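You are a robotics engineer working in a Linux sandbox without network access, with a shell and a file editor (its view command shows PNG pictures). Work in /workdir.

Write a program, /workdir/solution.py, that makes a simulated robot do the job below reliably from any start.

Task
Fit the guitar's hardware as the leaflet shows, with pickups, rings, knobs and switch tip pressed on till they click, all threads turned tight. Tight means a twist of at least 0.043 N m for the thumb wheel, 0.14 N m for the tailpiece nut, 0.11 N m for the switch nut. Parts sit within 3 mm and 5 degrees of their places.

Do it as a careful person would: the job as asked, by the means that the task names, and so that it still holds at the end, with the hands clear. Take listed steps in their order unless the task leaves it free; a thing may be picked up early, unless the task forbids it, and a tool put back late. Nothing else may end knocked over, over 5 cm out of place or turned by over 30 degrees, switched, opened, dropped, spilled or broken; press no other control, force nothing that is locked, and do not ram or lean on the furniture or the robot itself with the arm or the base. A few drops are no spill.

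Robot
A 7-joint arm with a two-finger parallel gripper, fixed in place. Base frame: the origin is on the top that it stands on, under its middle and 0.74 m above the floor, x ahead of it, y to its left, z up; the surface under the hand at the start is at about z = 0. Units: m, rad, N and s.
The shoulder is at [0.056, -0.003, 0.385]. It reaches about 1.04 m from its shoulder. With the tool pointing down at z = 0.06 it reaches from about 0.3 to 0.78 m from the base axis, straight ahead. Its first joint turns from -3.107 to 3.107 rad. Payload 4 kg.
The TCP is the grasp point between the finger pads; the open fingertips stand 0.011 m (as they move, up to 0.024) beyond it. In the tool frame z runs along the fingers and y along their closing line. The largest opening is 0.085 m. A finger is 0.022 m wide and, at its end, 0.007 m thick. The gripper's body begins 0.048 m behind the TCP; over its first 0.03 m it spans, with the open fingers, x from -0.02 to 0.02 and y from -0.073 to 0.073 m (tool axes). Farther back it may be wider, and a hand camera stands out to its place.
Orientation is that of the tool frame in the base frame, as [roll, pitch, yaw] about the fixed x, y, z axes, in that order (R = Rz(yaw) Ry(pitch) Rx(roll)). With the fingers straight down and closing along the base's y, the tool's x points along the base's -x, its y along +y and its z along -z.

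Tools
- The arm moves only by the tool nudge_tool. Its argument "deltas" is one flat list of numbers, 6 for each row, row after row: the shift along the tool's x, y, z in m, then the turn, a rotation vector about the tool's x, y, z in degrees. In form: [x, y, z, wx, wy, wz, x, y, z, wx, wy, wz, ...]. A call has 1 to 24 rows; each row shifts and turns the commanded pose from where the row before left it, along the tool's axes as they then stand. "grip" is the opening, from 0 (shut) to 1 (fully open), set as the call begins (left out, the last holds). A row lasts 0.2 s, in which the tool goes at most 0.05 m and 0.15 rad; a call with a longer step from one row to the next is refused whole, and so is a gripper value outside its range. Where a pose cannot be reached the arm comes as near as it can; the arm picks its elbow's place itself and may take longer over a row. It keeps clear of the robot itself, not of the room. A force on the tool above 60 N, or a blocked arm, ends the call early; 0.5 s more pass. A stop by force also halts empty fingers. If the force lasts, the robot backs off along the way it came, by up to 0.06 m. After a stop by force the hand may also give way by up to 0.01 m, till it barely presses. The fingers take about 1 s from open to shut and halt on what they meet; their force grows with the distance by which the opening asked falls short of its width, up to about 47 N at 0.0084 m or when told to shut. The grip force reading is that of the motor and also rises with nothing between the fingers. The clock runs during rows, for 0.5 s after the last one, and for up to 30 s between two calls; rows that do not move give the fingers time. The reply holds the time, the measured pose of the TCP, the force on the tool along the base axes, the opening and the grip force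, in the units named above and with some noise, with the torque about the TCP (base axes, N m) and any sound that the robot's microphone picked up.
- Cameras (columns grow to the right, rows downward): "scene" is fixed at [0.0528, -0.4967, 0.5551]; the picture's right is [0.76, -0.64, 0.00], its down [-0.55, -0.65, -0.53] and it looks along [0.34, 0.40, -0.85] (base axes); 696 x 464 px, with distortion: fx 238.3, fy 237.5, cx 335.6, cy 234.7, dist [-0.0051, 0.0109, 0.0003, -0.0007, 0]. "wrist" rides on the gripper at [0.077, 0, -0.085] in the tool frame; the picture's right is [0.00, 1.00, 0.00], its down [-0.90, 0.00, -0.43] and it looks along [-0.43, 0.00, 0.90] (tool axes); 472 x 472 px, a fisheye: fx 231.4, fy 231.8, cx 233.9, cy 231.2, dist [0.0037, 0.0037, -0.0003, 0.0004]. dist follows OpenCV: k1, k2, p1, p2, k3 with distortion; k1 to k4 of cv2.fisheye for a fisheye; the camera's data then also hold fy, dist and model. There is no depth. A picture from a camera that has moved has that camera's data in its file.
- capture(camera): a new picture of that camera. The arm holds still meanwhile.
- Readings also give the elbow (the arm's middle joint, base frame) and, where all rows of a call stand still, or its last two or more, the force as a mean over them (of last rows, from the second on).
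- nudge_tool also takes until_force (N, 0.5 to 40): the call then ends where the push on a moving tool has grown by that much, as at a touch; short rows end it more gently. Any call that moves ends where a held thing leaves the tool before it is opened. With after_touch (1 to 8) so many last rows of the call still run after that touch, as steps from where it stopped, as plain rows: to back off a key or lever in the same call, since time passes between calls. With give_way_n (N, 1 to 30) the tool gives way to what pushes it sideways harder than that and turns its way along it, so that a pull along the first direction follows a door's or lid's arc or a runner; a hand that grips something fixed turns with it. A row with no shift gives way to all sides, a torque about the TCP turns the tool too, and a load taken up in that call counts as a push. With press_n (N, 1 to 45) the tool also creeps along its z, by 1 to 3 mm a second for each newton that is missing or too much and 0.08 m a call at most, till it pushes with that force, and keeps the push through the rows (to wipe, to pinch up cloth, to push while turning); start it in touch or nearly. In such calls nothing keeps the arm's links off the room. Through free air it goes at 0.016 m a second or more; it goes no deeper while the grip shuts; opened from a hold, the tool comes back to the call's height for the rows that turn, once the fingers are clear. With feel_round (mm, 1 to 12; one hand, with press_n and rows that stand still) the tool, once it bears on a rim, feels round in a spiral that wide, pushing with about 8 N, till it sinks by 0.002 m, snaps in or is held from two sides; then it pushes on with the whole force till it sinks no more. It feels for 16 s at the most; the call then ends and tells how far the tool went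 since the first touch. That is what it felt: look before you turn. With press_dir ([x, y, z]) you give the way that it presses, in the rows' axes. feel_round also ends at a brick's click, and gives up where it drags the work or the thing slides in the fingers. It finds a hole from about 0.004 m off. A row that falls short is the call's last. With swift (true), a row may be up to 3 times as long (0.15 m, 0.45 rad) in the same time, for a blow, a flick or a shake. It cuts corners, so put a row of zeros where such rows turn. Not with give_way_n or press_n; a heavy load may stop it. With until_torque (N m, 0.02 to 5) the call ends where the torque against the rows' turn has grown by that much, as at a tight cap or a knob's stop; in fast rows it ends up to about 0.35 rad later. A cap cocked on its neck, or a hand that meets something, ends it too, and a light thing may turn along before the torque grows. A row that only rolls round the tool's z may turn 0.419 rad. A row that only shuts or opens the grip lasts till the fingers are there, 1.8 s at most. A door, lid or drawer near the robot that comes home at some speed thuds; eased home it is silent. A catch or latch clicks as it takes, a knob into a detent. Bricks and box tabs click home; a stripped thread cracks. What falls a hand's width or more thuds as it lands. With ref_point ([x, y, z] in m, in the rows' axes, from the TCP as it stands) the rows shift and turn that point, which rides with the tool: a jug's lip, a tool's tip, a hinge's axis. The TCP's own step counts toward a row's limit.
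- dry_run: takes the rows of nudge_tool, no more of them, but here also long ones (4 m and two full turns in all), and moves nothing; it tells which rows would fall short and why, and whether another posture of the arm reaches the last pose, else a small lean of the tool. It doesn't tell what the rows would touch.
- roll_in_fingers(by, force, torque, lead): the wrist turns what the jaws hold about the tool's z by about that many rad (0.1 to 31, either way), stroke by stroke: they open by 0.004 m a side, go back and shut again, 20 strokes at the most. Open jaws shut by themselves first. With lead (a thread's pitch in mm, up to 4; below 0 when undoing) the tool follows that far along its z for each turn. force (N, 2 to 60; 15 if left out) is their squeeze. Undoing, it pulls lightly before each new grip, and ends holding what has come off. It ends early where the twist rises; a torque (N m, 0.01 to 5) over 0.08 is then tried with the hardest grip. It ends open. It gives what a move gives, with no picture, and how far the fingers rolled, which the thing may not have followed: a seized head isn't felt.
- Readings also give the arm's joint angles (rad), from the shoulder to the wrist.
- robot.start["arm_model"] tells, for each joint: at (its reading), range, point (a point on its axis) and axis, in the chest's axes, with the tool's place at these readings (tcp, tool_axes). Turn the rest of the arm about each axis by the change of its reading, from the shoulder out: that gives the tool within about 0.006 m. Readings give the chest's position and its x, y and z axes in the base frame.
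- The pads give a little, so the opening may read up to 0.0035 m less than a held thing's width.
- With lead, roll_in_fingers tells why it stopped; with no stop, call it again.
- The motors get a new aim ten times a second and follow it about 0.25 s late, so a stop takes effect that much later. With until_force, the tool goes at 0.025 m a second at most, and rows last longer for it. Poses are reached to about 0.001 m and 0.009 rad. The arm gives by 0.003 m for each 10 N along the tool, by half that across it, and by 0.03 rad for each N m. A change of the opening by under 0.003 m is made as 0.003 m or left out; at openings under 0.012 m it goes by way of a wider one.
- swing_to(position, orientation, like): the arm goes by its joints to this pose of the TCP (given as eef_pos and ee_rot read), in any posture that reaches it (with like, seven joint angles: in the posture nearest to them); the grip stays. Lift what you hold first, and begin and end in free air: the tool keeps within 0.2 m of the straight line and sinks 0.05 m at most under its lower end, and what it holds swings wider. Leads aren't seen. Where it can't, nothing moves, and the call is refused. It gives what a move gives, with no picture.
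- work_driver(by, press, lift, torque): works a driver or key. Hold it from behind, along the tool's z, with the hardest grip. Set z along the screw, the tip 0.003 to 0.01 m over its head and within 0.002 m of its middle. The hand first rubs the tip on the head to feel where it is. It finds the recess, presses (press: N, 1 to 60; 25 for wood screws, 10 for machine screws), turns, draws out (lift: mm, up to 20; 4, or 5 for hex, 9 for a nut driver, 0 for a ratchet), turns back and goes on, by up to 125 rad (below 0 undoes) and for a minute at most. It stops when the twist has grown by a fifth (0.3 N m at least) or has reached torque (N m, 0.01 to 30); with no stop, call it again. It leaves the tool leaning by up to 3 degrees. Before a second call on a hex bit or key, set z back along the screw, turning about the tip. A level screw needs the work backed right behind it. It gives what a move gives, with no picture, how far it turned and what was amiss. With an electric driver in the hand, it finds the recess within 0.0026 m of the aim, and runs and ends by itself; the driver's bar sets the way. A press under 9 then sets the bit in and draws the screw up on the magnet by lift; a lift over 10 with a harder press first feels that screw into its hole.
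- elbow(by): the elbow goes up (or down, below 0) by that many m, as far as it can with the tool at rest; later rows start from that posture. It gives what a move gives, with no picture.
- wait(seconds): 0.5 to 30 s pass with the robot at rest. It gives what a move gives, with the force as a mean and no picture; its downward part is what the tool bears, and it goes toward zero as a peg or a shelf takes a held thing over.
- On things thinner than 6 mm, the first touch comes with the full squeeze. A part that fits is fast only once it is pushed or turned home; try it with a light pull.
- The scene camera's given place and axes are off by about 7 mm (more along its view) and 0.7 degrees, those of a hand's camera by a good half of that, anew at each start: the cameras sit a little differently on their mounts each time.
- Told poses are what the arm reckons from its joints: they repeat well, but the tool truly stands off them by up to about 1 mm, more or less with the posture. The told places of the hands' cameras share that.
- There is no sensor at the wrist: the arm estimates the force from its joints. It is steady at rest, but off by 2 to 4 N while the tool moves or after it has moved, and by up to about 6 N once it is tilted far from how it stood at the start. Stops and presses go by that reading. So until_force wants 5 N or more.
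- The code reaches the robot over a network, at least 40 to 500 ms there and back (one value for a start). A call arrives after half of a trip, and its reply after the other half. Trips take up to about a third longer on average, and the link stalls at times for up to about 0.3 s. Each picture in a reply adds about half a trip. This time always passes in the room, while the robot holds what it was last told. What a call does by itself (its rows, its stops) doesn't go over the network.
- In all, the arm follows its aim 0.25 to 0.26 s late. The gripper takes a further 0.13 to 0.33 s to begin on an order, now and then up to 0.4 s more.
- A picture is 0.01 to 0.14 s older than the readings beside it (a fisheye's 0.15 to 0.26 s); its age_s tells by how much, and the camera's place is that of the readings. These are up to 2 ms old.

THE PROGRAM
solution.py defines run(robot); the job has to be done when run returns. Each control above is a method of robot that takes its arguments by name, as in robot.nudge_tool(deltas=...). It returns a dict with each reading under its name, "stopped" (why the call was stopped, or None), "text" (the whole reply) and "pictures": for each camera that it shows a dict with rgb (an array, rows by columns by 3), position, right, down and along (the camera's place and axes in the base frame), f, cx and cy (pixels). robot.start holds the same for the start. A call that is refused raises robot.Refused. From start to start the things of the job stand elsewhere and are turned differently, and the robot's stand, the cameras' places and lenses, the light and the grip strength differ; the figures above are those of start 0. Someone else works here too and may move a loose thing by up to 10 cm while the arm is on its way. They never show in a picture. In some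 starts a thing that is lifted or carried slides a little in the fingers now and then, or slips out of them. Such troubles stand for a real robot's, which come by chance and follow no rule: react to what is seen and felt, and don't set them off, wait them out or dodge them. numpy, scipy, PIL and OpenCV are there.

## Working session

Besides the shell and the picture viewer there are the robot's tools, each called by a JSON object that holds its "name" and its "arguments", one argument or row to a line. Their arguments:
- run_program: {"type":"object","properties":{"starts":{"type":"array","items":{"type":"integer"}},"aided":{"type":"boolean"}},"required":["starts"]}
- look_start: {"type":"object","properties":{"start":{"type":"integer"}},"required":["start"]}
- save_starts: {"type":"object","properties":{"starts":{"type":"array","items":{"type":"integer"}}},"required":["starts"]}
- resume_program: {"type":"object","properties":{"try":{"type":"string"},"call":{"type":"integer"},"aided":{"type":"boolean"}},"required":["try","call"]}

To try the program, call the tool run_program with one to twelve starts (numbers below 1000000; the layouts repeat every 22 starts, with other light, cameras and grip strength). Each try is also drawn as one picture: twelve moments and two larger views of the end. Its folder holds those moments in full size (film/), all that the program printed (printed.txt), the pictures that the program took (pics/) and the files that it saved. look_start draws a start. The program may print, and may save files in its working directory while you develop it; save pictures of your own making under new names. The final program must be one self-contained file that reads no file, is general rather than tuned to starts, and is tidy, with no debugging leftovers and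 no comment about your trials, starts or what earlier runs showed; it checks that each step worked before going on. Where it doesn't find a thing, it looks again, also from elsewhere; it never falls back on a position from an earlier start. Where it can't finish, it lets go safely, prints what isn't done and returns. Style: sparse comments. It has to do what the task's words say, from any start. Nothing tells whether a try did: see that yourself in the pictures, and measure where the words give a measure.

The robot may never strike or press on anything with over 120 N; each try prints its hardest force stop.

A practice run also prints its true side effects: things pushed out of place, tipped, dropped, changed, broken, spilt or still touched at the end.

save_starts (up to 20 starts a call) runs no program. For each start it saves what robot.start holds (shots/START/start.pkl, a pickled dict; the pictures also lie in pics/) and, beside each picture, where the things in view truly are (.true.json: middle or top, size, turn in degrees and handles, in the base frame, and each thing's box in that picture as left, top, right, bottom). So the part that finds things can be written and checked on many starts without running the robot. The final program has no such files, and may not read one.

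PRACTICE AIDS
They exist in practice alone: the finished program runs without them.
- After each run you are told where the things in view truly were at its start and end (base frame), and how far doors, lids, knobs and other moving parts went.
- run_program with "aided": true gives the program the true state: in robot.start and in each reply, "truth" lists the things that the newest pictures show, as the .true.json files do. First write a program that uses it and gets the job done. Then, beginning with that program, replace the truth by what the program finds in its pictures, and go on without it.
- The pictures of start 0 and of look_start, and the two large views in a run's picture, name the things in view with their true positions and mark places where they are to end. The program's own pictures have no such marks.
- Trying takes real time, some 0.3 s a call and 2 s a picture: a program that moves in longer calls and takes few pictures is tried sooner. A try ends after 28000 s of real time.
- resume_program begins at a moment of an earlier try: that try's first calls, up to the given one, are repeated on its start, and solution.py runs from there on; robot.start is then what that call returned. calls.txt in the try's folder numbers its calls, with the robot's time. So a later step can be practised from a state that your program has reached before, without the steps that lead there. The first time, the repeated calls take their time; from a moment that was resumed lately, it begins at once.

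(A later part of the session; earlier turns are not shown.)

```bash
cd /workdir && cat src/i_scout.py src/j_fitter.py
```

```text
# The part of the table round the guitar that is searched, in the table's frame.
AREA = (-400, 300), (-600, 560)


class Scout(Pilot):
    """Finds the guitar and the parts."""

    def find_guitar(self):
        views = []
        for azimuths in ((-0.7, 0, 0.7), (1.2, 0.35, -0.35, -1.2)):
            for azimuth in azimuths:
                self.travel(at_height(self.chain.shoulder + 250 * heading(azimuth), 380), pointing(azimuth + PI))
                views.append(self.look())
            gains = white_balance(views)
            self.gains = self.gains * gains
            for view in views:
                view.rgb *= gains
            pose = spot_guitar(views)
            if pose is not None:
                return pose, views
        raise Trouble("the guitar was not found")

    def calibrate(self):
        """Finds the guitar, and from its cavities how the camera sits on the hand."""
        pose, views = self.find_guitar()
        room = self.room
        guitar = room.guitar = Guitar(pose)
        room.frame = pose
        room.walls = [prism(room.place(0, AREA[1][0] - 530), pose[2], (3000, 1000), 2000)]
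        room.stand_ups = [prism(room.place(172 + 500, 0), pose[2], (1000, 3000), 2000, run=STAND_UP[0] / STAND_UP[2])]
        close = []
        for turn, x, y in ((PI, 80, 48), (PI / 2, 40, 25), (0.5, -15, 60), (-PI / 2, 40, 95)):
            for z in (300, 205):
                close += filter(None, [self.look_from(guitar.place(x, y, z), guitar.place(x, y),
                                                      [pose[2] + turn + extra for extra in both_ways(0.3, 0.6)])])
        if len(close) < 4 or guitar.fit(close, self.mount, (16, 8, 4, 2)) < 0.5:
            raise Trouble("the guitar's cavities were not seen well")
        for view in views:
            view.remount(self.mount)
        guitar.trace_edge(close + views)
        room.frame = guitar.pose

    def register(self):
        """Measures the guitar's pose anew."""
        guitar = self.room.guitar
        for _ in range(2):
            views = list(filter(None, (self.look_from(guitar.place(x, y, 290), guitar.place(x, y))
                                       for x, y in ((50, 10), (0, 110), (50, 210)))))
            if guitar.fit(views, reaches=(25, 12, 5, 2)) > 0.5:
                return
            guitar.pose = self.find_guitar()[0]
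        raise Trouble("the guitar's edges were not seen well")

    def check_guitar(self, job):
        """Makes sure that the job's place is where it is thought to be."""
        guitar = self.room.guitar
        pose, place = guitar.pose, guitar.place(job.x, job.y)
        view = self.look_from(guitar.place(45, 90, 300), guitar.place(45, 90))
        if view and guitar.fit([view], reaches=(5, 2)) > 0.5 and apart(guitar.place(job.x, job.y), place) < 1.3:
            guitar.pose = pose
        else:
            self.register()

    def survey(self, shift=0.0):
        """Looks over the whole area, and under the neck, and notes what lies there."""
        self.grip(85)
        room, place, rows = self.room, self.room.place, np.arange(-520 + shift, 520, 165)
        shots = [((x - shift / 2, y, 310), (x, y, 0))
                 for x, way in ((125, -1), (-85, 1), (-280, -1)) for y in rows[::way]]
        shots += [((x, y + shift / 2, 170), (0, y, 0)) for x, y in ((-150, -400), (-150, -200), (130, -200), (130, -400))]
        views = list(filter(None, (self.look_from(place(*eye), place(*target)) for eye, target in shots)))
        stand_ups = find_stand_ups(views, room.frame)
        if len(stand_ups) == 2:
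            room.stand_ups = stand_ups
        if room.rail is None:
            room.rail = next((rail for rail in next(find_parts(views, room, [RAIL], AREA, 0)) if rail.score > 0.25), None)
        room.doubts = []
        self.note(views, AREA)

    def search(self, place):
        """Looks again round a place where a part was."""
        self.grip(85)
        views = self.look_round(at_height(place, 20), 4, (270, 330, 400), (0.3, 0.5, 0.15))
        self.note(views, [(middle - 150, middle + 150) for middle in unplaced(self.room.frame, place)[:2]])

    def note(self, views, box):
        room = self.room
        wanted = [job.kind for job in JOBS if job not in room.fitted]
        kinds = dict.fromkeys(BLACK_PICKUP if kind is SILVER_PICKUP else kind for kind in wanted)
        found = [part for base in ((0, TOP) if room.dropped else (0,))
                 for parts in find_parts(views, room, kinds, box, base) for part in parts if part.score > 0.17
                 and not any(part.kind is doubt.kind and clash(part, doubt) for doubt in room.doubts)]
        parts, room.loose = best_first(distinct(best_first(found) + room.loose, room.fitted_parts())), []
        for part in parts:
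            if part.score > 0.4 or sum(other.kind is part.kind for other in room.loose) < wanted.count(part.kind):
                room.loose.append(part)

    def inspect(self, guess):
        """Measures a part from close by. Returns it, or None if nothing is there."""
        self.grip(85)
        room = self.room
        part = measure(guess, self.look_round(guess.centre, 3, (175, 215, 270), (0.33, 0.55, 0.8)), room)
        room.loose = [other for other in (part if other is guess else other for other in room.loose) if other]
        if part is None:
            room.doubts.append(guess)
            self.search(guess.centre)
        return part
LEANS = both_ways(0.04, 0.1, 0.18, 0.27, 0.36, 0.45)
STEEP_LEANS = [-0.75, -0.87, -1.0]
PIVOT = 155.0  # where along the guitar it turns when its neck is pushed
Take = namedtuple("Take", "pose width opening")


class Fitter(Scout):
    """Fetches the parts and fits them."""

    def __init__(self, robot):
        super().__init__(robot)
        self.held = self.grasp = self.placed = None

    def takes(self, part, odd=False):
        """Ways to take a part with their costs, one for each way that it can sit in the fingers."""
        kind, (across, along, up), solids = part.kind, part.axes.T, self.room.solids(part)
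        if not part.upright:
            level = heading(bearing(up) + PI / 2)
            handles = [([way], part.centre, 2 * part.extent(level)) for way in (level, -level)]
        elif kind.round:
            handles = [([heading(yaw) for yaw in np.arange(24) * PI / 12], part.centre, kind.size[0])]
        else:
            handles = [(across, part.centre, kind.size[0])]
            if odd and kind.size[1] < 75:
                handles.append((along, part.centre, kind.size[1]))
            elif odd and kind is RING:
                handles += [(along, part.centre + side * 40.2 * along, 9.5) for side in (1, -1)]
            elif odd:
                handles += [(across, part.centre + side * 22 * along, kind.size[0]) for side in (1, -1)]
            handles = [([sign * way], point, width) for way, point, width in handles for sign in (1, -1)]
        heights = sorted({kind.hold, max(kind.hold, 1.5)}) if part.upright else [1.5]
        for (ways, point, width), lean in product(handles, LEANS + ([] if part.upright else STEEP_LEANS)):
            for height, spare in product(heights, (11, 6)):
                poses = [grip_pose(point, pointing(bearing(way) - PI / 2, lean), width, part.bottom + height)
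                         for way in ways]
                cost, pose = self.easiest(poses, width + spare, solids)
                if pose is not None:
                    yield cost + (spare < 11), Take(pose, width, width + spare)
                    break

    def seating(self, job, grasp):
        """The cost of bringing a part in this grasp to its place, and the tool's pose there or None."""
        kind = job.kind
        yaws = np.arange(24) * PI / 12 if kind.round else (PI / 2, -PI / 2)
        poses = [grasp.pose(seated(job, self.room.guitar, kind.engaged, yaw)) for yaw in yaws]
        poses = [pose for pose in poses if abs(pose[1][2, 1]) < 0.05 and pose[1][2, 2] < -0.6]
        return self.easiest(poses, grasp.width + 6, self.room.solids())

    def direct_take(self, part, job):
        """The best way to take the part that also suits its place, or None."""
        best = math.inf, None
        if 0.3 < part.axes[2, 2] and not part.upright:
            return None
        for cost, take in self.takes(part):
            if cost < best[0]:
                cost += self.seating(job, Grasp.of(part, *take.pose, take.width))[0]
                best = min(best, (cost, take), key=lambda pair: pair[0])
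        return best[1]

    def any_take(self, part):
        return min(self.takes(part, odd=True), key=lambda pair: pair[0], default=(0, None))[1]

    def check_hold(self):
        if not -4.5 < self.opening - self.grasp.width < 2:
            raise Trouble(f"the {self.held.kind.name} is not in the fingers")

    def pick(self, part, take):
        tcp, axes = take.pose
        self.grip(take.opening)
        self.travel(tcp + 55 * UP, axes)
        if not still_there(part, self.look(), self.room):
            raise Lost(part)
        self.move(tcp + (2 * part.extent(UP) + 12) * UP, step=12)
        self.settle(tcp + (2 * part.extent(UP) + 4) * UP, axes)
        if not self.lower(tcp[2] + 2, 3) and self.tcp[2] > tcp[2] + 3:
            raise Lost(part)
        self.settle(tcp, axes)
        self.held, self.grasp = part, Grasp.of(part, tcp, axes, take.width)
        self.load = np.c_[(part.corners() - tcp) @ axes, np.full(27, 2)]
        self.room.loose.remove(part)
        self.grip(take.width - part.kind.squeeze)
        self.check_hold()
        self.move(self.aim[0] + 25 * UP, step=6)
        self.check_hold()

    def release(self, spare=6):
        self.grip(self.grasp.width + spare)
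        self.held = self.grasp = self.load = None
        self.lift(35)

    def free_spots(self, solids):
        """Places on the table with room round them, the handiest first."""
        (left, right), (front, back) = AREA
        spots = vec(*(self.room.place(x, y) for x, y in
                      product(range(left + 50, right - 50, 20), range(front + 50, back - 50, 20))))
        room = gaps(spots, solids).min(1) - max(self.held.kind.size) / 2
        radius = np.linalg.norm((spots - self.chain.shoulder)[:, :2], axis=1)
        cost = np.abs(radius - 450) + 0.5 * np.linalg.norm(spots - self.tcp, axis=1) - 4 * np.minimum(room, 60)
        return spots[np.argsort(cost)][room[np.argsort(cost)] > 22]

    def put_down(self, job=None):
        """Sets the held part on the table, so that it can be taken for the job if one is given."""
        part, solids = self.held, self.room.solids()
        for spot, turn in product(self.free_spots(solids)[:60:6], both_ways(0.5, 1, 1.5, 2, 2.5, 3)):
            axes = spin(turn + self.inward(spot) - self.inward(part.centre)) @ part.axes
            there = Part(part.kind, at_height(spot, part.extent(UP)), axes)
            _, pose = self.easiest([self.grasp.pose(there)], self.grasp.width + 10, solids, 6)
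            if axes[2, 2] > 0.6:
                there = Part(part.kind, at_height(spot, part.kind.size[2] / 2), spin(bearing(axes[:, 0])))
            if pose is not None and (job is None or self.direct_take(there, job)):
                self.travel(pose[0] + 35 * UP, pose[1])
                self.check_hold()
                self.lower(pose[0][2] - 0.5)
                self.release(10)
                self.room.loose.insert(0, there)
                return
        raise Trouble(f"there is no room to set the {part.kind.name} down")

    def turn_guitar(self, yaw):
        """Eases the neck aside until the guitar has this yaw."""
        guitar = self.room.guitar
        for _ in range(3):
            turn = wrap(yaw - guitar.pose[2])
            if abs(turn) < 0.015:
                return
            turn += math.copysign(0.012, turn)
            pivot, neck = guitar.place(0, PIVOT, 0), self.room.neck()
            solids = np.array([solid for solid in self.room.solids() if tuple(solid) not in neck[:-1]])
            poses = [grip_pose(guitar.place(0, y, 48), pointing(guitar.pose[2] + side, lean), 56, 36)
                     for y, side, lean in product((-300, -250, -350), (PI / 2, -PI / 2), LEANS[:1])]

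            def turned(tcp, axes, angle):
                return pivot + spin(angle) @ (tcp - pivot), spin(angle) @ axes

            _, pose = self.easiest([pose for pose in poses if self.effort(*turned(*pose, turn)) < math.inf], 66, solids)
            if pose is None:
                raise Trouble("the neck is out of reach")
            self.grip(66)
            self.travel(pose[0] + 40 * UP, pose[1])
            if not self.lower(pose[0][2], 4):
                raise Trouble("the fingers did not pass the neck")
            self.grip(42)
            guitar.pose = vec(*turned(at_height(guitar.pose, 0), np.eye(3), turn)[0][:2], yaw)
            self.move(*turned(*pose, turn), step=3, rest=2, slack=8)
            self.grip(66)
            self.lift(50)
            self.grip(85)
            self.register()

    def uncover(self, part):
        """Turns the guitar just so far that the fingers can get at the part."""
        guitar = self.room.guitar
        pose, pivot = guitar.pose, guitar.place(0, PIVOT, 0)
        best = math.inf, None
        for turn in both_ways(0.06, 0.1, 0.14, 0.18):
            angle = self.room.frame[2] + turn - pose[2]
            guitar.pose = vec(*(pivot + spin(angle) @ (at_height(pose, 0) - pivot))[:2], pose[2] + angle)
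            cost = min((cost for cost, _ in self.takes(part)), default=math.inf) + 12 * abs(turn)
            best = min(best, (cost, guitar.pose[2]), key=lambda pair: pair[0])
        guitar.pose = pose
        if best[1] is not None:
            self.turn_guitar(best[1])

    def candidates(self, kind):
        """Yields parts of a kind, and looks farther afield whenever none is known."""
        for shift, turn in ((None, 0), (80, 0), (0, 0.16), (80, -0.16), (40, 0)):
            if shift is not None:
                self.turn_guitar(self.room.frame[2] + turn)
                self.survey(shift)
            for _ in range(8):
                part = next((part for part in self.room.loose if part.kind is kind), None)
                if part is None:
                    break
                yield part

    def fetch(self, job):
        for part in self.candidates(job.kind):
            if self.any_take(part) is None:
                self.uncover(part)
            part = self.inspect(part)
            if part is None or part.kind is not job.kind:
                continue
            take = self.direct_take(part, job)
            if take:
                return self.pick(part, take)
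            take = self.any_take(part)
            if take:
                self.pick(part, take)
                self.put_down(job)
        raise Trouble(f"no {job.kind.name} could be taken")

    def put_on(self, job):
        kind = job.kind
        self.check_guitar(job)
        _, pose = self.seating(job, self.grasp)
        if pose is None:
            raise Trouble(f"the {kind.name}'s place is out of reach")
        tcp, axes = pose
        self.travel(at_height(tcp, max(CARRY, tcp[2] + 45)), axes)
        self.check_hold()
        zero, solids, self.clicked = tcp[2] - kind.engaged, self.room.solids(), False
        goal = next((height for height in np.arange(kind.rest, kind.engaged, 0.5) if
                     clearance(solids, at_height(tcp, zero + height), axes, self.grasp.width + 6) > 1), kind.engaged)
        self.move(at_height(tcp, zero + 36), step=12)
        self.settle(at_height(tcp, zero + (30 if kind is PLATE else kind.catch + 3)), axes)
        for reach in (3, 6, None):
            self.lower(zero + goal - (1.5 if goal == kind.rest else 0))
            self.check_hold()
            if self.tcp[2] < zero + goal + 1.3 or reach is None:
                break
            self.push(8, feel_round=reach)
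        if self.tcp[2] > zero + kind.engaged + (3 if kind.thread else 1.3):
            raise Trouble(f"the {kind.name} did not go on")
        self.placed = job
        self.release()

    def touch(self, job, height):
        """Feels for the job's part from over this height. Returns that of its underside, or None."""
        kind = job.kind
        top = self.room.guitar.place(job.x, job.y, TOP + kind.home + kind.size[2])
        yaws = np.arange(24) * PI / 12 if kind.round else (0, PI)
        poses = [(top - axes @ vec(PAD * np.sign(lean), 0, overhang(kind.straddle)), axes)
                 for lean in LEANS for axes in (pointing(self.room.guitar.pose[2] + yaw, lean) for yaw in yaws)]
        _, pose = self.easiest(poses, kind.straddle, self.room.solids(), 0.5)
        if pose is None:
            raise Trouble(f"the {kind.name}'s place is out of reach")
        (tcp, axes), zero = pose, pose[0][2] - kind.home
        self.grip(kind.straddle)
        self.travel(at_height(tcp, zero + max(height + 12, 32 - kind.size[2])), axes)
        self.settle(at_height(tcp, zero + height + 4), axes)
        self.lower(tcp[2] - 4.5)
        return self.tcp[2] - zero if self.tcp[2] > tcp[2] - 2.7 else None

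    def press(self):
        """Presses on from a touch until the part clicks."""
        for force in (15, 25, 35, 45):
            if not self.clicked:
                self.push(force)
        for _ in range(3):
            if not self.clicked and self.force[2] < 53:
                self.send([[*(-self.axes[2] / 1000), 0, 0, 0], self.STILL])

    def nut_pose(self, job, yaw, lean):
        nut = seated(job, self.room.guitar, job.kind.home)
        return grip_pose(nut.centre, pointing(self.inward(nut.centre) + yaw, lean), job.kind.size[0],
                         nut.bottom + job.kind.hold)

    def reach_nut(self, job, yaws, leans):
        """Sets the open fingers round a nut, with a lean at which they can pass all these yaws."""
        opening, solids = job.kind.size[0] + 9, self.room.solids()
        for lean in leans:
            poses = [self.nut_pose(job, yaw, lean) for yaw in yaws]
            if all(self.easiest([pose], opening, solids)[1] is not None for pose in poses):
                tcp, axes = poses[0]
                self.grip(opening)
                self.travel(tcp + 30 * UP, axes)
                if not self.lower(tcp[2] + 2, 4):
                    raise Trouble(f"the fingers did not pass the {job.kind.name}")
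                return self.settle(tcp, axes)
        raise Trouble(f"the {job.kind.name} is out of reach")

    def run_down(self, job, angle):
        """Turns a nut in strokes round its own axis, which also a leaning hand can do."""
        width, stroke, rows = job.kind.size[0], 2.1, 15
        self.reach_nut(job, (stroke / 2, 0, -stroke / 2), (0, 0.18, 0.27, 0.36))
        centre = seated(job, self.room.guitar, job.kind.home).centre
        point = (self.axes.T @ (centre - self.tcp) / 1000).tolist()
        turn = np.degrees(-self.axes[2] * stroke / rows)
        start = self.tcp, self.axes
        for _ in range(math.ceil(angle / stroke)):
            self.send([self.STILL] + [[0, 0, 0, *turn]] * rows, grip=(width - 9) / 85, ref_point=point)
            if self.stopped or not -4.5 < self.opening - width < 2.5:
                raise Trouble(f"the {job.kind.name} could not be turned")
            self.send([self.STILL] + [[0, 0, 0, *-turn]] * rows, grip=(width + 9) / 85, ref_point=point)
            if not self.is_at(*start, 2.5):
                raise Trouble("the hand lost its place")
        self.lift(30)

    def screw(self, job, height):
        """Turns a nut until it sinks no more, then tries its twist. Returns its height."""
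        kind = job.kind
        for _ in range(6):
            self.lift(10)
            before = height
            self.run_down(job, max(6, kind.thread * (height - kind.home) / (kind.rest - kind.home)))
            height = self.touch(job, before)
            if height is None or before - height < 0.35:
                break
        self.lift(10)
        self.reach_nut(job, (0, 0.5, -0.5), (0, 0.04, 0.1, 0.18, 0.27))
        self.call("roll_in_fingers", by=0.5, torque=kind.twist, lead=0.8)
        tight = "twist" in self.text
        self.grip(kind.size[0] + 9)
        return height if tight else None

    def fasten(self, job):
        """Makes a part that was put on fast. Raises Lost if it is not on its place."""
        kind = job.kind
        height = self.touch(job, kind.catch)
        if height is not None and height > kind.rest + 1.5 and not kind.thread:
            self.push(12)
            self.lift(10)
            height = self.touch(job, height)
        if height is None or height > kind.rest + 3:
            self.placed = None
            raise Lost(seated(job, self.room.guitar, kind.home))
        if kind.thread:
            height = self.screw(job, height)
        elif kind.clicks:
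            self.press()
            self.lift(20)
            height = self.touch(job, height)
        self.lift(30)
        if height is None or abs(height - kind.home) > 1.8 or (kind.clicks and not self.clicked):
            raise Trouble(f"the {kind.name} is not home")

    def recover(self, trouble):
        """Frees the hand after a trouble and looks for a part that went astray."""
        part = trouble.part if isinstance(trouble, Lost) else None
        if self.held and self.opening > self.grasp.width - 4.5 and self.opening < self.grasp.width + 2:
            self.lift(35)
            return self.put_down()
        if self.held:
            part = Part(self.held.kind, self.tcp, self.held.axes)
        if part in self.room.loose:
            self.room.loose.remove(part)
        elif part:
            self.room.dropped = True
        self.held = self.grasp = self.load = None
        self.grip(self.opening + 8)
        self.lift(40)
        if part:
            self.search(part.centre)

    def fit(self, job):
        if self.placed != job:
            self.fetch(job)
            self.put_on(job)
        self.fasten(job)
        self.room.fitted.append(job)
        self.room.guitar.cavities = [y for y in self.room.guitar.cavities if (0, y) != job[1:]]

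    def insist(self, step, *arguments):
        trouble = None
        for _ in range(8):
            try:
                if trouble:
                    self.recover(trouble)
                return step(*arguments)
            except Trouble as error:
                print(f"Trying again: {error}")
                trouble = error
        raise trouble

    def work(self):
        self.insist(self.calibrate)
        self.insist(self.survey)
        for job in JOBS:
            self.insist(self.fit, job)
            self.insist(self.turn_guitar, self.room.frame[2])

    def withdraw(self):
        if self.held:
            self.put_down()
        self.travel(at_height(self.chain.shoulder + 270 * heading(-0.7), 340), pointing(PI - 0.7))
        self.grip(85)


def run(robot):
    fitter = Fitter(robot)
    for step in (fitter.work, fitter.withdraw):
        try:
            step()
        except Trouble as trouble:
            print(f"Stopped: {trouble}")
    missing = [job.kind.name for job in JOBS if job not in fitter.room.fitted]
    print(f"Not done: {', '.join(missing)}" if missing else "All the hardware is fitted.")
```

```bash
cd /workdir && cat dev/t_log.py dev/t_opt.py dev/resume.py dev/rv.py dev/build.py dev/ds.py dev/layouts.py; ls runs; ls runs/026_start7
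```

```text
import pickle, io, time, traceback
np.set_printoptions(suppress=True, linewidth=200, precision=1)
NAMES={'guitar bridge':BRIDGE,'guitar tailpiece':TAILPIECE,'switch plate':PLATE,'guitar pickup':SILVER_PICKUP,'pickup ring':RING,'thumb wheel':WHEEL,'tailpiece nut':CAP,'volume knob':GOLD_KNOB,'tone knob':BLACK_KNOB,'switch nut':SWITCH_NUT,'switch tip':TIP}
STD = ('time', 'eef_pos', 'ee_rot', 'contact_force', 'torque', 'opening', 'finger_force', 'joint angles', 'elbow', 'joints allow', 'chest', 'mean force')
CONST = list(LOOKS) + JOBS + [Part, Room, Guitar, Chain, Grasp]
STATE = None; FIX = 0; FIRST = 0; LAST = 99; ONLY = None
class Pk(pickle._Pickler):
    def persistent_id(s, o): return next((str(i) for i, c in enumerate(CONST) if c is o), None)
class Upk(pickle.Unpickler):
    def persistent_load(s, i): return CONST[int(i)]
class Spy:
    def __init__(s, robot): s.r = robot; s.start = robot.start; s.Refused = robot.Refused; s.n = 0; s.truth = []; s.trace = open('trace.txt', 'w'); s.pics = []; s.t = 0
    def __getattr__(s, k):
        def f(**kw):
            s.n += 1
            who = '>'.join({fr.name: 0 for fr in traceback.extract_stack()[:-1] if fr.name not in ('_run_module_as_main', '_run_code', 'call', 'send', 'run', '<module>', 'work', 'insist', 'wrapped', '<genexpr>', 'f', 'fit')})[-60:]
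            d = {a: b for a, b in kw.items() if a not in ('deltas', 'like', 'orientation', 'position', 'ref_point', 'press_dir')}
            try: rep = getattr(s.r, k)(**kw)
            except s.Refused as e:
                s.n -= 1; print(s.n, who, k, 'REFUSED', e, file=s.trace, flush=True); raise
            if k == 'capture':
                s.truth = rep.get('truth', []); print(s.n, 'capture', len(s.pics), file=s.trace); s.pics.append(s.n)
            else:
                s.t = rep['time']
                att = np.degrees(attitude(Rotation.from_euler('xyz', rep['ee_rot']).as_matrix()))
                print(s.n, '%.0f' % s.t, who, k[:5], len(kw.get('deltas', ())) // 6, d or '', np.array(rep['eef_pos']) * 1000, att, 'F', np.array(rep['contact_force']), 'w %.1f %.0fN' % (rep['opening'] * 1000, rep['finger_force']),
                      [l[:110] for l in rep['text'].split('\n') if not l.startswith(STD)] or '', file=s.trace, flush=True)
            return rep
        return f
class Done(Exception): pass
LOG = open('log.txt', 'w'); _print = print
def print(*a, **k):
    _print(*a, **k)
    if 'file' not in k: _print('>>>', *a, file=LOG, flush=True)
class Dev(Fitter):
    def __init__(s, robot):
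        if STATE:
            s.__dict__.update(Upk(io.BytesIO(bytes.fromhex(STATE))).load()); s.robot = robot; robot.n = s.n + FIX
        else: super().__init__(robot)
        s.shots = []
    def say(s, *a): print('[%d %.0fs]' % (s.robot.n, s.robot.t), *a, file=LOG, flush=True)
    def err(s, part):
        T = [t for t in s.robot.truth if t['name'] in NAMES and NAMES[t['name']].size == part.kind.size]
        t = min(T, key=lambda t: apart(np.array(t['centre']) * 1000, part.centre), default=None)
        if t is None or apart(np.array(t['centre']) * 1000, part.centre) > 120: return ''
        return 'err %s dyaw %.0f tilt %s' % (part.centre - np.array(t['centre']) * 1000, 0 if part.kind.round else np.degrees(wrap(bearing(part.axes[:, 0]) - np.radians(t['yaw']), PI)), t['tilt'])
    def desc(s, p): return '%s %.2f %s up %.2f' % (p.kind.name, p.score, unplaced(s.room.frame, p.centre).round(), p.axes[2, 2])
    def look(s):
        v = super().look(); s.shots.append((s.robot.n, v.told, v.focal, v.centre, v.bend, v.opening, s.robot.truth))
        if s.held: s.say('held', s.err(Part(s.held.kind, s.tcp + s.axes @ s.grasp.offset, s.axes @ s.grasp.turn)), 'exp tilt %.0f' % np.degrees(np.arccos(np.clip((s.axes @ s.grasp.turn)[2, 2], -1, 1))))
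        return v
    def dump(s, name):
        s.n = s.robot.n; f = io.BytesIO(); Pk(f).dump({k: v for k, v in s.__dict__.items() if k not in ('robot', 'shots')}); open(name, 'wb').write(f.getvalue())
        pickle.dump(s.shots, open('shots.pkl', 'wb'))
    def calibrate(s):
        super().calibrate(); s.say('guitar', s.room.guitar.pose * [1, 1, 57.3], 'mount', s.mount, 'gains', s.gains * 10)
    def register(s):
        super().register(); s.say('register', (s.room.guitar.pose - s.room.frame) * [1, 1, 57.3])
    def turn_guitar(s, yaw):
        if abs(wrap(yaw - s.room.guitar.pose[2])) >= .015: s.say('turn to %.1f' % np.degrees(yaw - s.room.frame[2]))
        super().turn_guitar(yaw)
    def note(s, views, box):
        t = time.process_time(); super().note(views, box); r = s.room
        s.say('noted', len(views), 'views %.0fs' % (time.process_time() - t), 'rail', r.rail and s.desc(r.rail), len(r.stand_ups), len(r.loose), 'lack', [k.name for k in {j.kind for j in JOBS} if sum(p.kind is k for p in r.loose) < sum(j.kind is k and j not in r.fitted for j in JOBS)], 'weak', [s.desc(p) for p in r.loose if p.score < .33])
    def inspect(s, guess):
        p = super().inspect(guess); s.say('inspect', s.desc(guess), '->', p and s.desc(p), p and s.err(p)); return p
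    def pick(s, part, take):
        s.say('pick', np.degrees(attitude(take.pose[1])), 'w', take.width, take.opening); super().pick(part, take)
    def put_down(s, job=None):
        super().put_down(job); s.say('put down', s.desc(s.room.loose[0]))
    def put_on(s, job):
        super().put_on(job); s.say('put on', np.degrees(attitude(s.axes)))
    def touch(s, job, height):
        h = super().touch(job, height); s.say('touch', h and round(h, 1), 'home', job.kind.home, 'lean %.0f' % np.degrees(attitude(s.axes)[1]), 'clicked' if s.clicked else ''); return h
    def fit(s, job):
        i = JOBS.index(job)
        if i > LAST: raise Done
        if not os.path.exists('state%02d.pkl' % i): s.dump('state%02d.pkl' % i); s.say('JOB', i, job.kind.name)
        super().fit(job)
    def work(s):
        if not STATE:
            s.insist(s.calibrate); s.insist(s.survey)
        for i, job in enumerate(JOBS):
            if job not in s.room.fitted and (ONLY is None or i in ONLY):
                s.insist(s.fit, job); s.insist(s.turn_guitar, s.room.frame[2])
import os, resource
def run(robot):
    f = Dev(Spy(robot))
    try:
        for step in (f.work, f.withdraw):
            try: step()
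            except Trouble as e: print('Stopped:', e)
            except Done: pass
    except Exception: print(traceback.format_exc()[-1500:])
    f.dump('state99.pkl')
    print('Not done:', [j.kind.name for j in JOBS if j not in f.room.fitted], 'cpu %.0f' % time.process_time(), 'MB', resource.getrusage(0).ru_maxrss // 1000)

"""python dev/resume.py RUN JOB [LAST] [ONLY,..] -> builds solution.py that resumes there"""
import sys,glob,pickle,subprocess,io
run=glob.glob('/workdir/runs/%s*'%sys.argv[1])[0]; job=int(sys.argv[2])
b=open('%s/state%02d.pkl'%(run,job),'rb').read()
class Any:
    def __init__(s,*a,**k): pass
    def __new__(c,*a,**k): return object.__new__(c)
class U(pickle.Unpickler):
    def persistent_load(s,i): return Any
n=U(io.BytesIO(b)).load()['n']
open('/workdir/dev/t_opt.py','w').write('LAST=%s\nONLY=%s\nSTATE=%r\n'%(sys.argv[3] if len(sys.argv)>3 else 99,'[%s]'%sys.argv[4] if len(sys.argv)>4 else None,b.hex()))
subprocess.run(['python','/workdir/dev/build.py','t_log.py','t_opt.py'])
print('try',run.split('/')[-1],'call',n)
"""views of a logged run: views(run) -> {call: View}, state(run, n)"""
import sys,pickle,glob,json,io; sys.path.insert(0,'/workdir/dev')
from ds import *
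import sol
CONST=list(LOOKS)+JOBS+[Part,Room,Guitar,Chain,Grasp]
class Upk(pickle.Unpickler):
    def persistent_load(s,i): return CONST[int(i)]
def folder(run): return glob.glob('/workdir/runs/%s*'%run)[0]
def state(run,n=99): return Upk(open('%s/state%02d.pkl'%(folder(run),n),'rb')).load()
def views(run,calls=None):
    st=state(run); d=folder(run); shots=pickle.load(open(d+'/shots.pkl','rb'))
    files=sorted((f for f in glob.glob(d+'/pics/*_wrist.png') if not f.endswith('/000_wrist.png')),key=lambda f:int(f.split('/')[-1].split('_')[0]))
    files=files[len(files)-len(shots):]; out={}
    for f,(n,told,focal,centre,bend,opening,truth) in zip(files,shots):
        if calls is not None and n not in calls: continue
        j=json.load(open(f[:-3]+'json')); j['rgb']=cv2.imread(f)[:,:,::-1]
        assert np.abs(np.array(j['position'])*1000-told[0]).max()<.01,(f,n)
        out[n]=View(j,opening,st['mount'],st['gains']); out[n].truth=truth
    return out
def fitter(run,n=99):
    f=Fitter.__new__(Fitter); f.__dict__.update(state(run,n)); return f
import sys,glob
src='\n\n'.join(open(f).read().rstrip('\n')+'\n' for f in sorted(glob.glob('/workdir/src/*.py')))
for t in sys.argv[1:]: src+='\n\n'+open('/workdir/dev/'+t).read()
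open('/workdir/solution.py','w').write(src)
open('/workdir/dev/sol.py','w').write('\n\n'.join(open(f).read().rstrip('\n')+'\n' for f in sorted(glob.glob('/workdir/src/*.py'))))
import sys,pickle,glob,json; sys.path.insert(0,'/workdir/dev')
from sol import *
from cam import sheet
def save(f,im): cv2.imwrite(f,np.clip(im,0,255).astype(np.uint8)[:,:,::-1])
np.set_printoptions(suppress=True,linewidth=170,precision=2)
def loadset(s):
    d=pickle.load(open(sorted(glob.glob(f'/workdir/runs/*_start{s}/data.pkl'))[-1],'rb'))
    for e in d['data']:
        p=dict(e['pic']); p['rgb']=cv2.imdecode(p['rgb'],1); e['view']=View(p,e['opening'],np.zeros(6),np.ones(3))
    w=white_balance(tagged(d,'find')); d['w']=w
    for e in d['data']: e['view'].rgb*=w
    return d
def tagged(d,*tags): return [e['view'] for e in d['data'] if e['tag'] in tags]
def gam(im,g=.75): return np.clip(255*(np.clip(im,0,255)/255.)**g,0,255).astype(np.uint8)
def calibrated(s):
    d=loadset(s); g=Guitar(d['g'].copy()); m=np.zeros(6); d['share']=g.fit(tagged(d,'cal'),m,(16,8,4,2))
    for e in d['data']: e['view'].remount(m)
    g.trace_edge(tagged(d,'cal','find')); d['G']=g; d['mount']=m; return d
def ortho(v,z,x0,x1,y0,y1,res,pose=(0,0,0),lines=50,g=.7):
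    X,Y=np.meshgrid(np.arange(x0,x1,res),np.arange(y0,y1,res),indexing='ij')
    im,sh=v.plan(placed(pose,np.dstack([X,Y,0*X+z]))); im=gam(im,g)
    if lines:
        for u in range(-1000,1000,lines):
            i=int((u-x0)/res); j=int((u-y0)/res)
            if 0<=i<im.shape[0]: im[i,::4]=(255,255,0); cv2.putText(im,str(u),(2,i-2),0,.4,(255,0,0))
            if 0<=j<im.shape[1]: im[::4,j]=(255,255,0); cv2.putText(im,str(u),(j+2,12),0,.4,(255,0,0))
    return im
NAMES={'guitar bridge':BRIDGE,'guitar tailpiece':TAILPIECE,'switch plate':PLATE,'guitar pickup':SILVER_PICKUP,'pickup ring':RING,'thumb wheel':WHEEL,'tailpiece nut':CAP,'volume knob':GOLD_KNOB,'tone knob':BLACK_KNOB,'switch nut':SWITCH_NUT,'switch tip':TIP}
def true_part(t): return Part(NAMES[t['name']],np.array(t['centre'])*1000,spin(np.radians(t['yaw'])))
def room_of(d):
    r=Room(vec(60,0,385)); r.guitar=d["G"]; r.frame=d["G"].pose; return r
def overlay(part,v,solids,half=40,zoom=5):
    p=v.pixels(part.centre).round().astype(int); im=cv2.getRectSubPix(gam(v.rgb),(2*half+1,2*half+1),tuple(map(float,p)))
    im=cv2.resize(im,None,fx=zoom,fy=zoom,interpolation=cv2.INTER_CUBIC)
    for q in v.pixels(visible_edges(part,v,solids)[0]+part.centre): cv2.circle(im,tuple((((q-p+half+.5)*zoom-.5)*4).astype(int).tolist()),4,(255,0,0),-1,cv2.LINE_AA,2)
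    return im
def tile(ims,n):
    ims=list(ims)+[ims[0]*0]*(-len(ims)%n); return np.vstack([np.hstack(ims[i:i+n]) for i in range(0,len(ims),n)])
import json,glob,numpy as np
def things(s):
    out={}
    for f in glob.glob(f'/workdir/shots/{s}/pics/*.true.json'):
        for t in json.load(open(f))['things']:
            out[(t['name'],round(t['centre'][0]*200),round(t['centre'][1]*200))]=t
    return list(out.values())
if __name__=='__main__':
  for s in range(22):
    T=things(s)
    print(s,len(T),'; '.join('%s %d,%d,%d y%d%s'%(t['name'].replace('guitar ','').replace('pickup ','').replace('thumb ','').replace('tailpiece nut','cap').replace(' knob','').replace('switch ','s'),*(np.array(t['centre'])*1000).round(),t['yaw'],' T%d'%t['tilt'] if t['tilt'] else '') for t in sorted(T,key=lambda t:t['name'])))
002_start1
004_start0
005_start1
006_start1
007_start1
008_start8
009_start1
010_start1
011_start1
012_start1
013_start1
014_start20
014_start5
015_start2
015_start20
015_start3
015_start8
016_start20
016_start8
017_start8
018_start8
019_start8
020_start8
021_start8
022_start1
023_start1
024_start1
025_start1
026_start0
026_start13
026_start19
026_start2
026_start20
026_start3
026_start4
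026_start5
026_start7
026_start8
calls.txt
film
film.png
log.txt
pics
printed.txt
shots.pkl
solution.py
state00.pkl
state01.pkl
state02.pkl
state03.pkl
state04.pkl
state05.pkl
state06.pkl
state07.pkl
state08.pkl
state09.pkl
state99.pkl
trace.txt
```

```bash
cd /workdir && cat runs/026_start7/log.txt | cut -c1-220; awk '$1>=765 && $1<=790' runs/026_start7/trace.txt | cut -c1-260; sed -n 770,790p runs/026_start7/calls.txt | cut -c1-250
```

```text
[38 64s] guitar [302.9 -79.2  -0.1] mount [ 3.  -1.8 -3.8 -0.7 -5.3 -2.2] gains [8.5 8.7 8.9]
[113 184s] noted 22 views 16s rail parts rail 0.55 [-134. -231.    4.] up 1.00 2 17 lack [] weak []
[113 184s] JOB 0 thumb wheel
[128 244s] inspect thumb wheel 0.59 [-135. -156.   19.] up 1.00 -> thumb wheel 0.64 [-135. -157.   19.] up 1.00 err [-0.2 -0.4  0. ] dyaw 0 tilt 0
[128 244s] pick [75.  15.5] w 19 30
[143 275s] held err [0.9 0.1 0.6] dyaw 0 tilt 15 exp tilt 15
[149 286s] put on [-164.9   15.2]
[155 295s] touch 7.1 home 3.8 lean 6 
[197 439s] touch 3.9 home 3.8 lean 6 
[217 488s] touch 3.8 home 3.8 lean 6 
[227 511s] JOB 1 thumb wheel
[243 556s] inspect thumb wheel 0.51 [-138. -191.   15.] up 0.89 -> thumb wheel 0.53 [-138. -192.   15.] up 0.88 err [-0.5 -0.7  0.3] dyaw 0 tilt 26
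[243 556s] pick [-256.7   10.3] w 19.0 30.0
[261 592s] put down thumb wheel 1.00 [-210. -370.    3.] up 1.00
[277 614s] inspect thumb wheel 1.00 [-210. -370.    3.] up 1.00 -> thumb wheel 0.69 [-210. -372.    3.] up 1.00 err [-0.1 -0.2  0. ] dyaw 0 tilt 0
[277 614s] pick [90.  15.5] w 19 30
[297 646s] held err [ 0.2 -0.3  0.4] dyaw 0 tilt 15 exp tilt 15
[303 657s] put on [-163.6   15.4]
[309 666s] touch 6.9 home 3.8 lean 15 
[349 804s] touch 3.8 home 3.8 lean 15 
[369 851s] touch 3.9 home 3.8 lean 15 
[379 874s] JOB 2 tailpiece
[395 894s] inspect tailpiece 0.60 [ 191. -428.    6.] up 1.00 -> tailpiece 0.52 [ 191. -428.    6.] up 1.00 err [-0.3 -0.3  0. ] dyaw 0 tilt 0
[395 894s] pick [74.1  5.7] w 18 29
>>> Trying again: the tailpiece is not in the fingers
[422 935s] noted 4 views 3s rail parts rail 0.55 [-134. -231.    4.] up 1.00 2 16 lack [] weak []
[437 957s] inspect tailpiece 0.51 [ 206. -362.    6.] up 1.00 -> tailpiece 0.55 [ 206. -362.    6.] up 1.00 err [-0.3  0.1  0. ] dyaw 0 tilt 0
[437 957s] pick [74.   5.7] w 18 29
[453 986s] held err [ 0.4  0.1 -0.7] dyaw -0 tilt 6 exp tilt 6
[459 999s] put on [-179.9    5.7]
[469 1013s] touch -0.2 home -0.2 lean 10 
[470 1015s] JOB 3 tailpiece nut
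[486 1038s] inspect tailpiece nut 0.46 [-298. -372.    6.] up 1.00 -> tailpiece nut 0.44 [-297. -372.    6.] up 1.00 err [-0.3 -0.3 -0.5] dyaw 0 tilt 0
[486 1038s] pick [90.   2.3] w 20 31
[502 1062s] held err [-0.2 -0.7 -0.1] dyaw 0 tilt 2 exp tilt 2
[508 1072s] put on [-149.8    2.3]
[517 1083s] touch 17.8 home 12.3 lean 6 
[571 1283s] touch 11.9 home 12.3 lean 6 
[591 1331s] touch 11.9 home 12.3 lean 6 
[601 1354s] JOB 4 tailpiece nut
[617 1377s] inspect tailpiece nut 0.46 [-203. -509.    6.] up 1.00 -> tailpiece nut 0.42 [-203. -509.    6.] up 1.00 err [-0.7  0.4 -0.5] dyaw 0 tilt 0
[617 1377s] pick [-210.    10.3] w 20 31
[634 1403s] held err [-0.  -0.5  0.2] dyaw 0 tilt 10 exp tilt 10
[640 1413s] put on [-149.8   10. ]
[645 1419s] touch 17.9 home 12.3 lean 10 
[701 1625s] touch 11.7 home 12.3 lean 11 
[723 1674s] touch 11.5 home 12.3 lean 10 
[733 1697s] JOB 5 bridge
[749 1717s] inspect bridge 0.36 [ 202. -158.    6.] up 1.00 -> bridge 0.44 [ 202. -158.    6.] up 1.00 err [-0.5 -0.5  0. ] dyaw 0 tilt 0
[749 1717s] pick [-268.7   10.3] w 14 25
[765 1745s] held err [ 0.8  0.1 -0.3] dyaw -0 tilt 10 exp tilt 10
[771 1757s] put on [-180.    10.2]
[778 1766s] touch 9.5 home 9.8 lean 10 
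[779 1767s] JOB 6 silver pickup
[795 1792s] inspect silver pickup 0.55 [-21. 409.  13.] up 1.00 -> silver pickup 0.46 [-21. 409.  13.] up 1.00 err [-0.2 -0.4  0. ] dyaw 0 tilt 0
[795 1792s] pick [-197.8   10.3] w 38 49
[811 1824s] held err [ 0.5  0.2 -0.7] dyaw -0 tilt 10 exp tilt 10
[821 1871s] put on [-181.9   10. ]
[827 1880s] touch -12.9 home -13.8 lean 10 
[837 1892s] touch -13.9 home -13.8 lean 10 clicked
[838 1894s] JOB 7 black pickup
[854 1929s] inspect black pickup 0.68 [-113.  408.   13.] up 1.00 -> black pickup 0.70 [-113.  409.   13.] up 1.00 err [ 0.4 -0.2  0. ] dyaw -0 tilt 0
[854 1929s] pick [-169.4   10.3] w 38 49
[872 1960s] held err [ 0.1 -0.7  0.2] dyaw -0 tilt 10 exp tilt 10
[882 1998s] put on [-179.7    8.8]
[892 2012s] touch -12.6 home -13.8 lean 10 
[905 2028s] touch -14.0 home -13.8 lean 10 clicked
[906 2030s] JOB 8 pickup ring
[922 2052s] inspect pickup ring 0.81 [ 100. -191.    4.] up 1.00 -> pickup ring 0.81 [ 100. -191.    4.] up 1.00 err [-0.2 -0.2  0. ] dyaw 0 tilt 0
[922 2052s] pick [88.  10.3] w 47 58
[942 2085s] held err [0.  0.5 0.3] dyaw -0 tilt 10 exp tilt 10
[952 2100s] put on [-180.1   10.2]
[958 2108s] touch 1.0 home -0.2 lean 10 
[972 2126s] touch -0.0 home -0.2 lean 10 clicked
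[973 2128s] JOB 9 pickup ring
[973 2128s] turn to 10.3
[994 2171s] register [24.5  1.7 10.5]
[1009 2198s] inspect pickup ring 0.62 [ -30. -230.    4.] up 1.00 -> pickup ring 0.79 [ -31. -230.    4.] up 1.00 err [-0.1  0.   0. ] dyaw 0 tilt 0
[1009 2198s] pick [74.1 10.3] w 47 58
>>> Trying again: the swing fell short (the held thing left the tool; the commanded pose is now the measured one)
[1040 2261s] noted 4 views 4s rail parts rail 0.55 [-134. -231.    4.] up 1.00 2 9 lack [] weak []
[1055 2309s] inspect pickup ring 0.74 [ -48. -161.    4.] up 1.00 -> pickup ring 0.67 [ -48. -161.    4.] up 1.00 err [-0.3 -1.1 -2. ] dyaw -0 tilt 178
[1055 2309s] pick [69.6 15.5] w 47 58
>>> Trying again: the pickup ring is not where it should be
[1077 2349s] noted 4 views 4s rail parts rail 0.55 [-134. -231.    4.] up 1.00 2 9 lack [] weak []
[1092 2396s] inspect pickup ring 0.74 [ -48. -160.    4.] up 1.00 -> pickup ring 0.67 [ -48. -161.    4.] up 1.00 err [-0.3 -1.  -2. ] dyaw -0 tilt 178
[1092 2396s] pick [69.5 15.5] w 47 58
[1108 2425s] held err [ 0.6  0.6 -0.7] dyaw -1 tilt 167 exp tilt 15
[1114 2436s] put on [-169.5   15.3]
[1120 2444s] touch -0.0 home -0.2 lean 10 
[1134 2462s] touch -0.1 home -0.2 lean 10 
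>>> Trying again: the pickup ring is not home
[1142 2474s] touch -0.0 home -0.2 lean 10 
[1156 2494s] touch 0.1 home -0.2 lean 10 
>>> Trying again: the pickup ring is not home
[1164 2506s] touch -0.4 home -0.2 lean 10 
>>> Trying again: the hand fell short (None)
[1186 2535s] touch 1.6 home -0.2 lean 10 
[1203 2558s] touch None home -0.2 lean 11 
>>> Trying again: the pickup ring is not home
[1211 2570s] touch None home -0.2 lean 10 
>>> Trying again: the pickup ring is not where it should be
>>> Traceback (most recent call last):
  File "solution.py", line 1689, in run
    try: step()
         ~~~~^^
  File "solution.py", line 1683, in work
    s.insist(s.fit, job); s.insist(s.turn_guitar, s.room.frame[2])
    ~~~~~~~~^^^^^^^^^^^^
  File "solution.py", line 1567, in insist
    self.recover(trouble)
    ~~~~~~~~~~~~^^^^^^^^^
  File "solution.py", line 1552, in recover
    self.search(part.centre)
    ~~~~~~~~~~~^^^^^^^^^^^^^
  File "solution.py", line 1194, in search
    self.note(views, [(middle - 150, middle + 150) for middle in unplaced(self.room.frame, place)[:2]])
    ~~~~~~~~~^^^^^^^^^^^^^^^^^^^^^^^^^^^^^^^^^^^^^^^^^^^^^^^^^^^^^^^^^^^^^^^^^^^^^^^^^^^^^^^^^^^^^^^^^^
  File "solution.py", line 1661, in note
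    t = time.process_time(); super().note(views, box); r = s.room
                             ~~~~~~~~~~~~^^^^^^^^^^^^
  File "solution.py", line 1201, in note
    for parts in find_parts(views, room, kinds, box, base) for part in parts if part.score > 0.17
                 ~~~~~~~~~~^^^^^^^^^^^^^^^^^^^^^^^^^^^^^^^
  File "solution.py", line 962, in find_parts
    found = [guess for guess in guesses(kind, layers if kind.round else own)
                                ~~~~~~~^^^^^^^^^^^^^^^^^^^^^^^^^^^^^^^^^^^^^
  File "solution.py", line 919, in guesses
    best, best_yaw = np.full(edges.shape[:2], -1.0), np.zeros(edges.shape[:2])
                             ^^^^^^^^^^^
AttributeError: 'float' object has no attribute 'shape'

>>> Not done: ['pickup ring', 'switch plate', 'switch nut', 'switch tip', 'gold knob', 'gold knob', 'black knob', 'black knob'] cpu 53 MB 326
765 capture 74
766 1748 put_on>travel>swing swing 0  [307.2  71.1 135. ] [-180.1   10.3] F [-2.6 -1.6  0.5] w 14.0 33N 
767 1749 put_on>move nudge 3  [306.9  70.7 107.2] [-180.1   10.3] F [-2.9 -0.5  1.3] w 14.0 33N 
768 1751 put_on>settle>move nudge 3  [306.8  70.9  96.3] [-180.1   10.3] F [-3.  -1.3  1.8] w 14.0 32N 
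769 1753 put_on>lower>move nudge 9 {'until_force': 6} [307.4  70.8  80.5] [-180.1   10.3] F [-3.7 -0.5  3.3] w 14.0 33N 
770 1755 put_on>release>grip nudge 1 {'grip': 0.23529411764705882} [307.3  70.8  79.5] [-180.1   10.3] F [-3.7 -0.5  1.6] w 20.0 0N 
771 1757 put_on>release>lift nudge 5  [306.5  70.6 115.2] [-180.    10.2] F [-2.   0.2 -1.4] w 20.0 0N 
772 1758 fasten>touch>grip nudge 1 {'grip': 0.0} [306.4  70.6 115.1] [-180.1   10.3] F [-2.   0.2 -1.4] w 0.0 36N 
773 1759 fasten>touch>travel>move nudge 1  [306.8  70.6 125. ] [-180.1   10.3] F [-1.4 -0.9 -1.4] w 0.0 36N 
774 1760 fasten>touch>travel>swing swing 0  [296.9  70.3 125.7] [-180.1   10.2] F [-0.4 -0.9  0.1] w 0.0 36N 
775 1761 fasten>touch>travel>move nudge 1  [296.5  70.4 114.7] [-180.1   10.4] F [-2.  -0.9  1.8] w 0.0 36N 
776 1762 fasten>touch>settle>move nudge 3  [296.4  70.3 106.5] [-180.1   10.3] F [-1.5 -1.1  1.5] w 0.0 36N 
777 1763 fasten>touch>settle>move nudge 3  [296.7  71.3 106.5] [-180.1   10.3] F [-1.9 -1.5  1.1] w 0.0 36N 
778 1766 fasten>touch>lower>move nudge 11 {'until_force': 6} [297.   71.7  90.1] [-180.1   10.3] F [-1.9 -0.9  1.4] w 0.0 36N ['stopped in row 11: the force on the tool changed by as much as was asked; the commanded pose now lies on the r']
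779 1767 fasten>lift nudge 4  [353.9  75.8  88.4] [-180.4    5.1] F [-0.4 -0.5 -0.4] w 0.0 36N ['stops so far: 1, the hardest at 286 N', 'stopped in row 2: the force on the tool passed its limit at 286 N (the readings are from after the stop); the ']
780 1770 fetch>inspect>grip nudge 1 {'grip': 1.0} [352.6  76.3  87.1] [-180.2    4.7] F [-1.  -0.6  0.6] w 85.3 0N ['stops so far: 1, the hardest at 286 N']
781 1771 fetch>inspect>look_round>look_from>travel>move nudge 2  [352.7  71.9 124.3] [-180.2    4.7] F [-2.  -0.1 -0.5] w 85.3 0N ['stops so far: 1, the hardest at 286 N']
782 1774 fetch>inspect>look_round>look_from>travel>swing swing 0  [311.5 223.1 125. ] [-103.4   -0.2] F [-0.9 -1.5 -0.6] w 85.3 0N ['stops so far: 1, the hardest at 286 N']
783 1775 fetch>inspect>look_round>look_from>travel>move nudge 2  [312.4 223.3  93.4] [-103.5   -0.2] F [-1.3 -0.3  1.3] w 85.3 0N ['stops so far: 1, the hardest at 286 N']
784 1776 fetch>inspect>look_round>look_from>look wait 0 {'seconds': 0.5} [312.4 223.2  93.8] [-103.5   -0.2] F [-1.2 -0.3  1.4] w 85.3 0N ['stops so far: 1, the hardest at 286 N']
785 capture 75
786 1777 fetch>inspect>look_round>look_from>travel>move nudge 2  [311.9 222.6 125.8] [-103.5   -0.2] F [-0.9  0.3 -2.2] w 85.3 0N ['stops so far: 1, the hardest at 286 N']
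787 1780 fetch>inspect>look_round>look_from>travel>swing swing 0  [223.  312.5 125.6] [-117.3    0.1] F [-0.8 -1.4 -0.2] w 85.3 0N ['stops so far: 1, the hardest at 286 N']
788 1781 fetch>inspect>look_round>look_from>travel>move nudge 2  [222.3 312.3  94. ] [-117.3    0.1] F [-1.3 -0.2  1.8] w 85.3 0N ['stops so far: 1, the hardest at 286 N']
789 1782 fetch>inspect>look_round>look_from>look wait 0 {'seconds': 0.5} [222.4 312.3  94.4] [-117.3    0.1] F [-1.3 -0.1  1.8] w 85.3 0N ['stops so far: 1, the hardest at 286 N']
790 capture 76
770 1755.0 s nudge_tool
771 1756.7 s nudge_tool
772 1758.2 s nudge_tool
773 1759.1 s nudge_tool
774 1760.0 s swing_to
775 1761.0 s nudge_tool
776 1762.2 s nudge_tool
777 1763.4 s nudge_tool
778 1766.5 s nudge_tool
779 1767.4 s nudge_tool
780 1769.5 s nudge_tool
781 1770.8 s nudge_tool
782 1773.7 s swing_to
783 1774.7 s nudge_tool
784 1775.9 s wait
785 1776.0 s capture
786 1777.3 s nudge_tool
787 1779.9 s swing_to
788 1781.0 s nudge_tool
789 1782.1 s wait
790 1782.2 s capture
```

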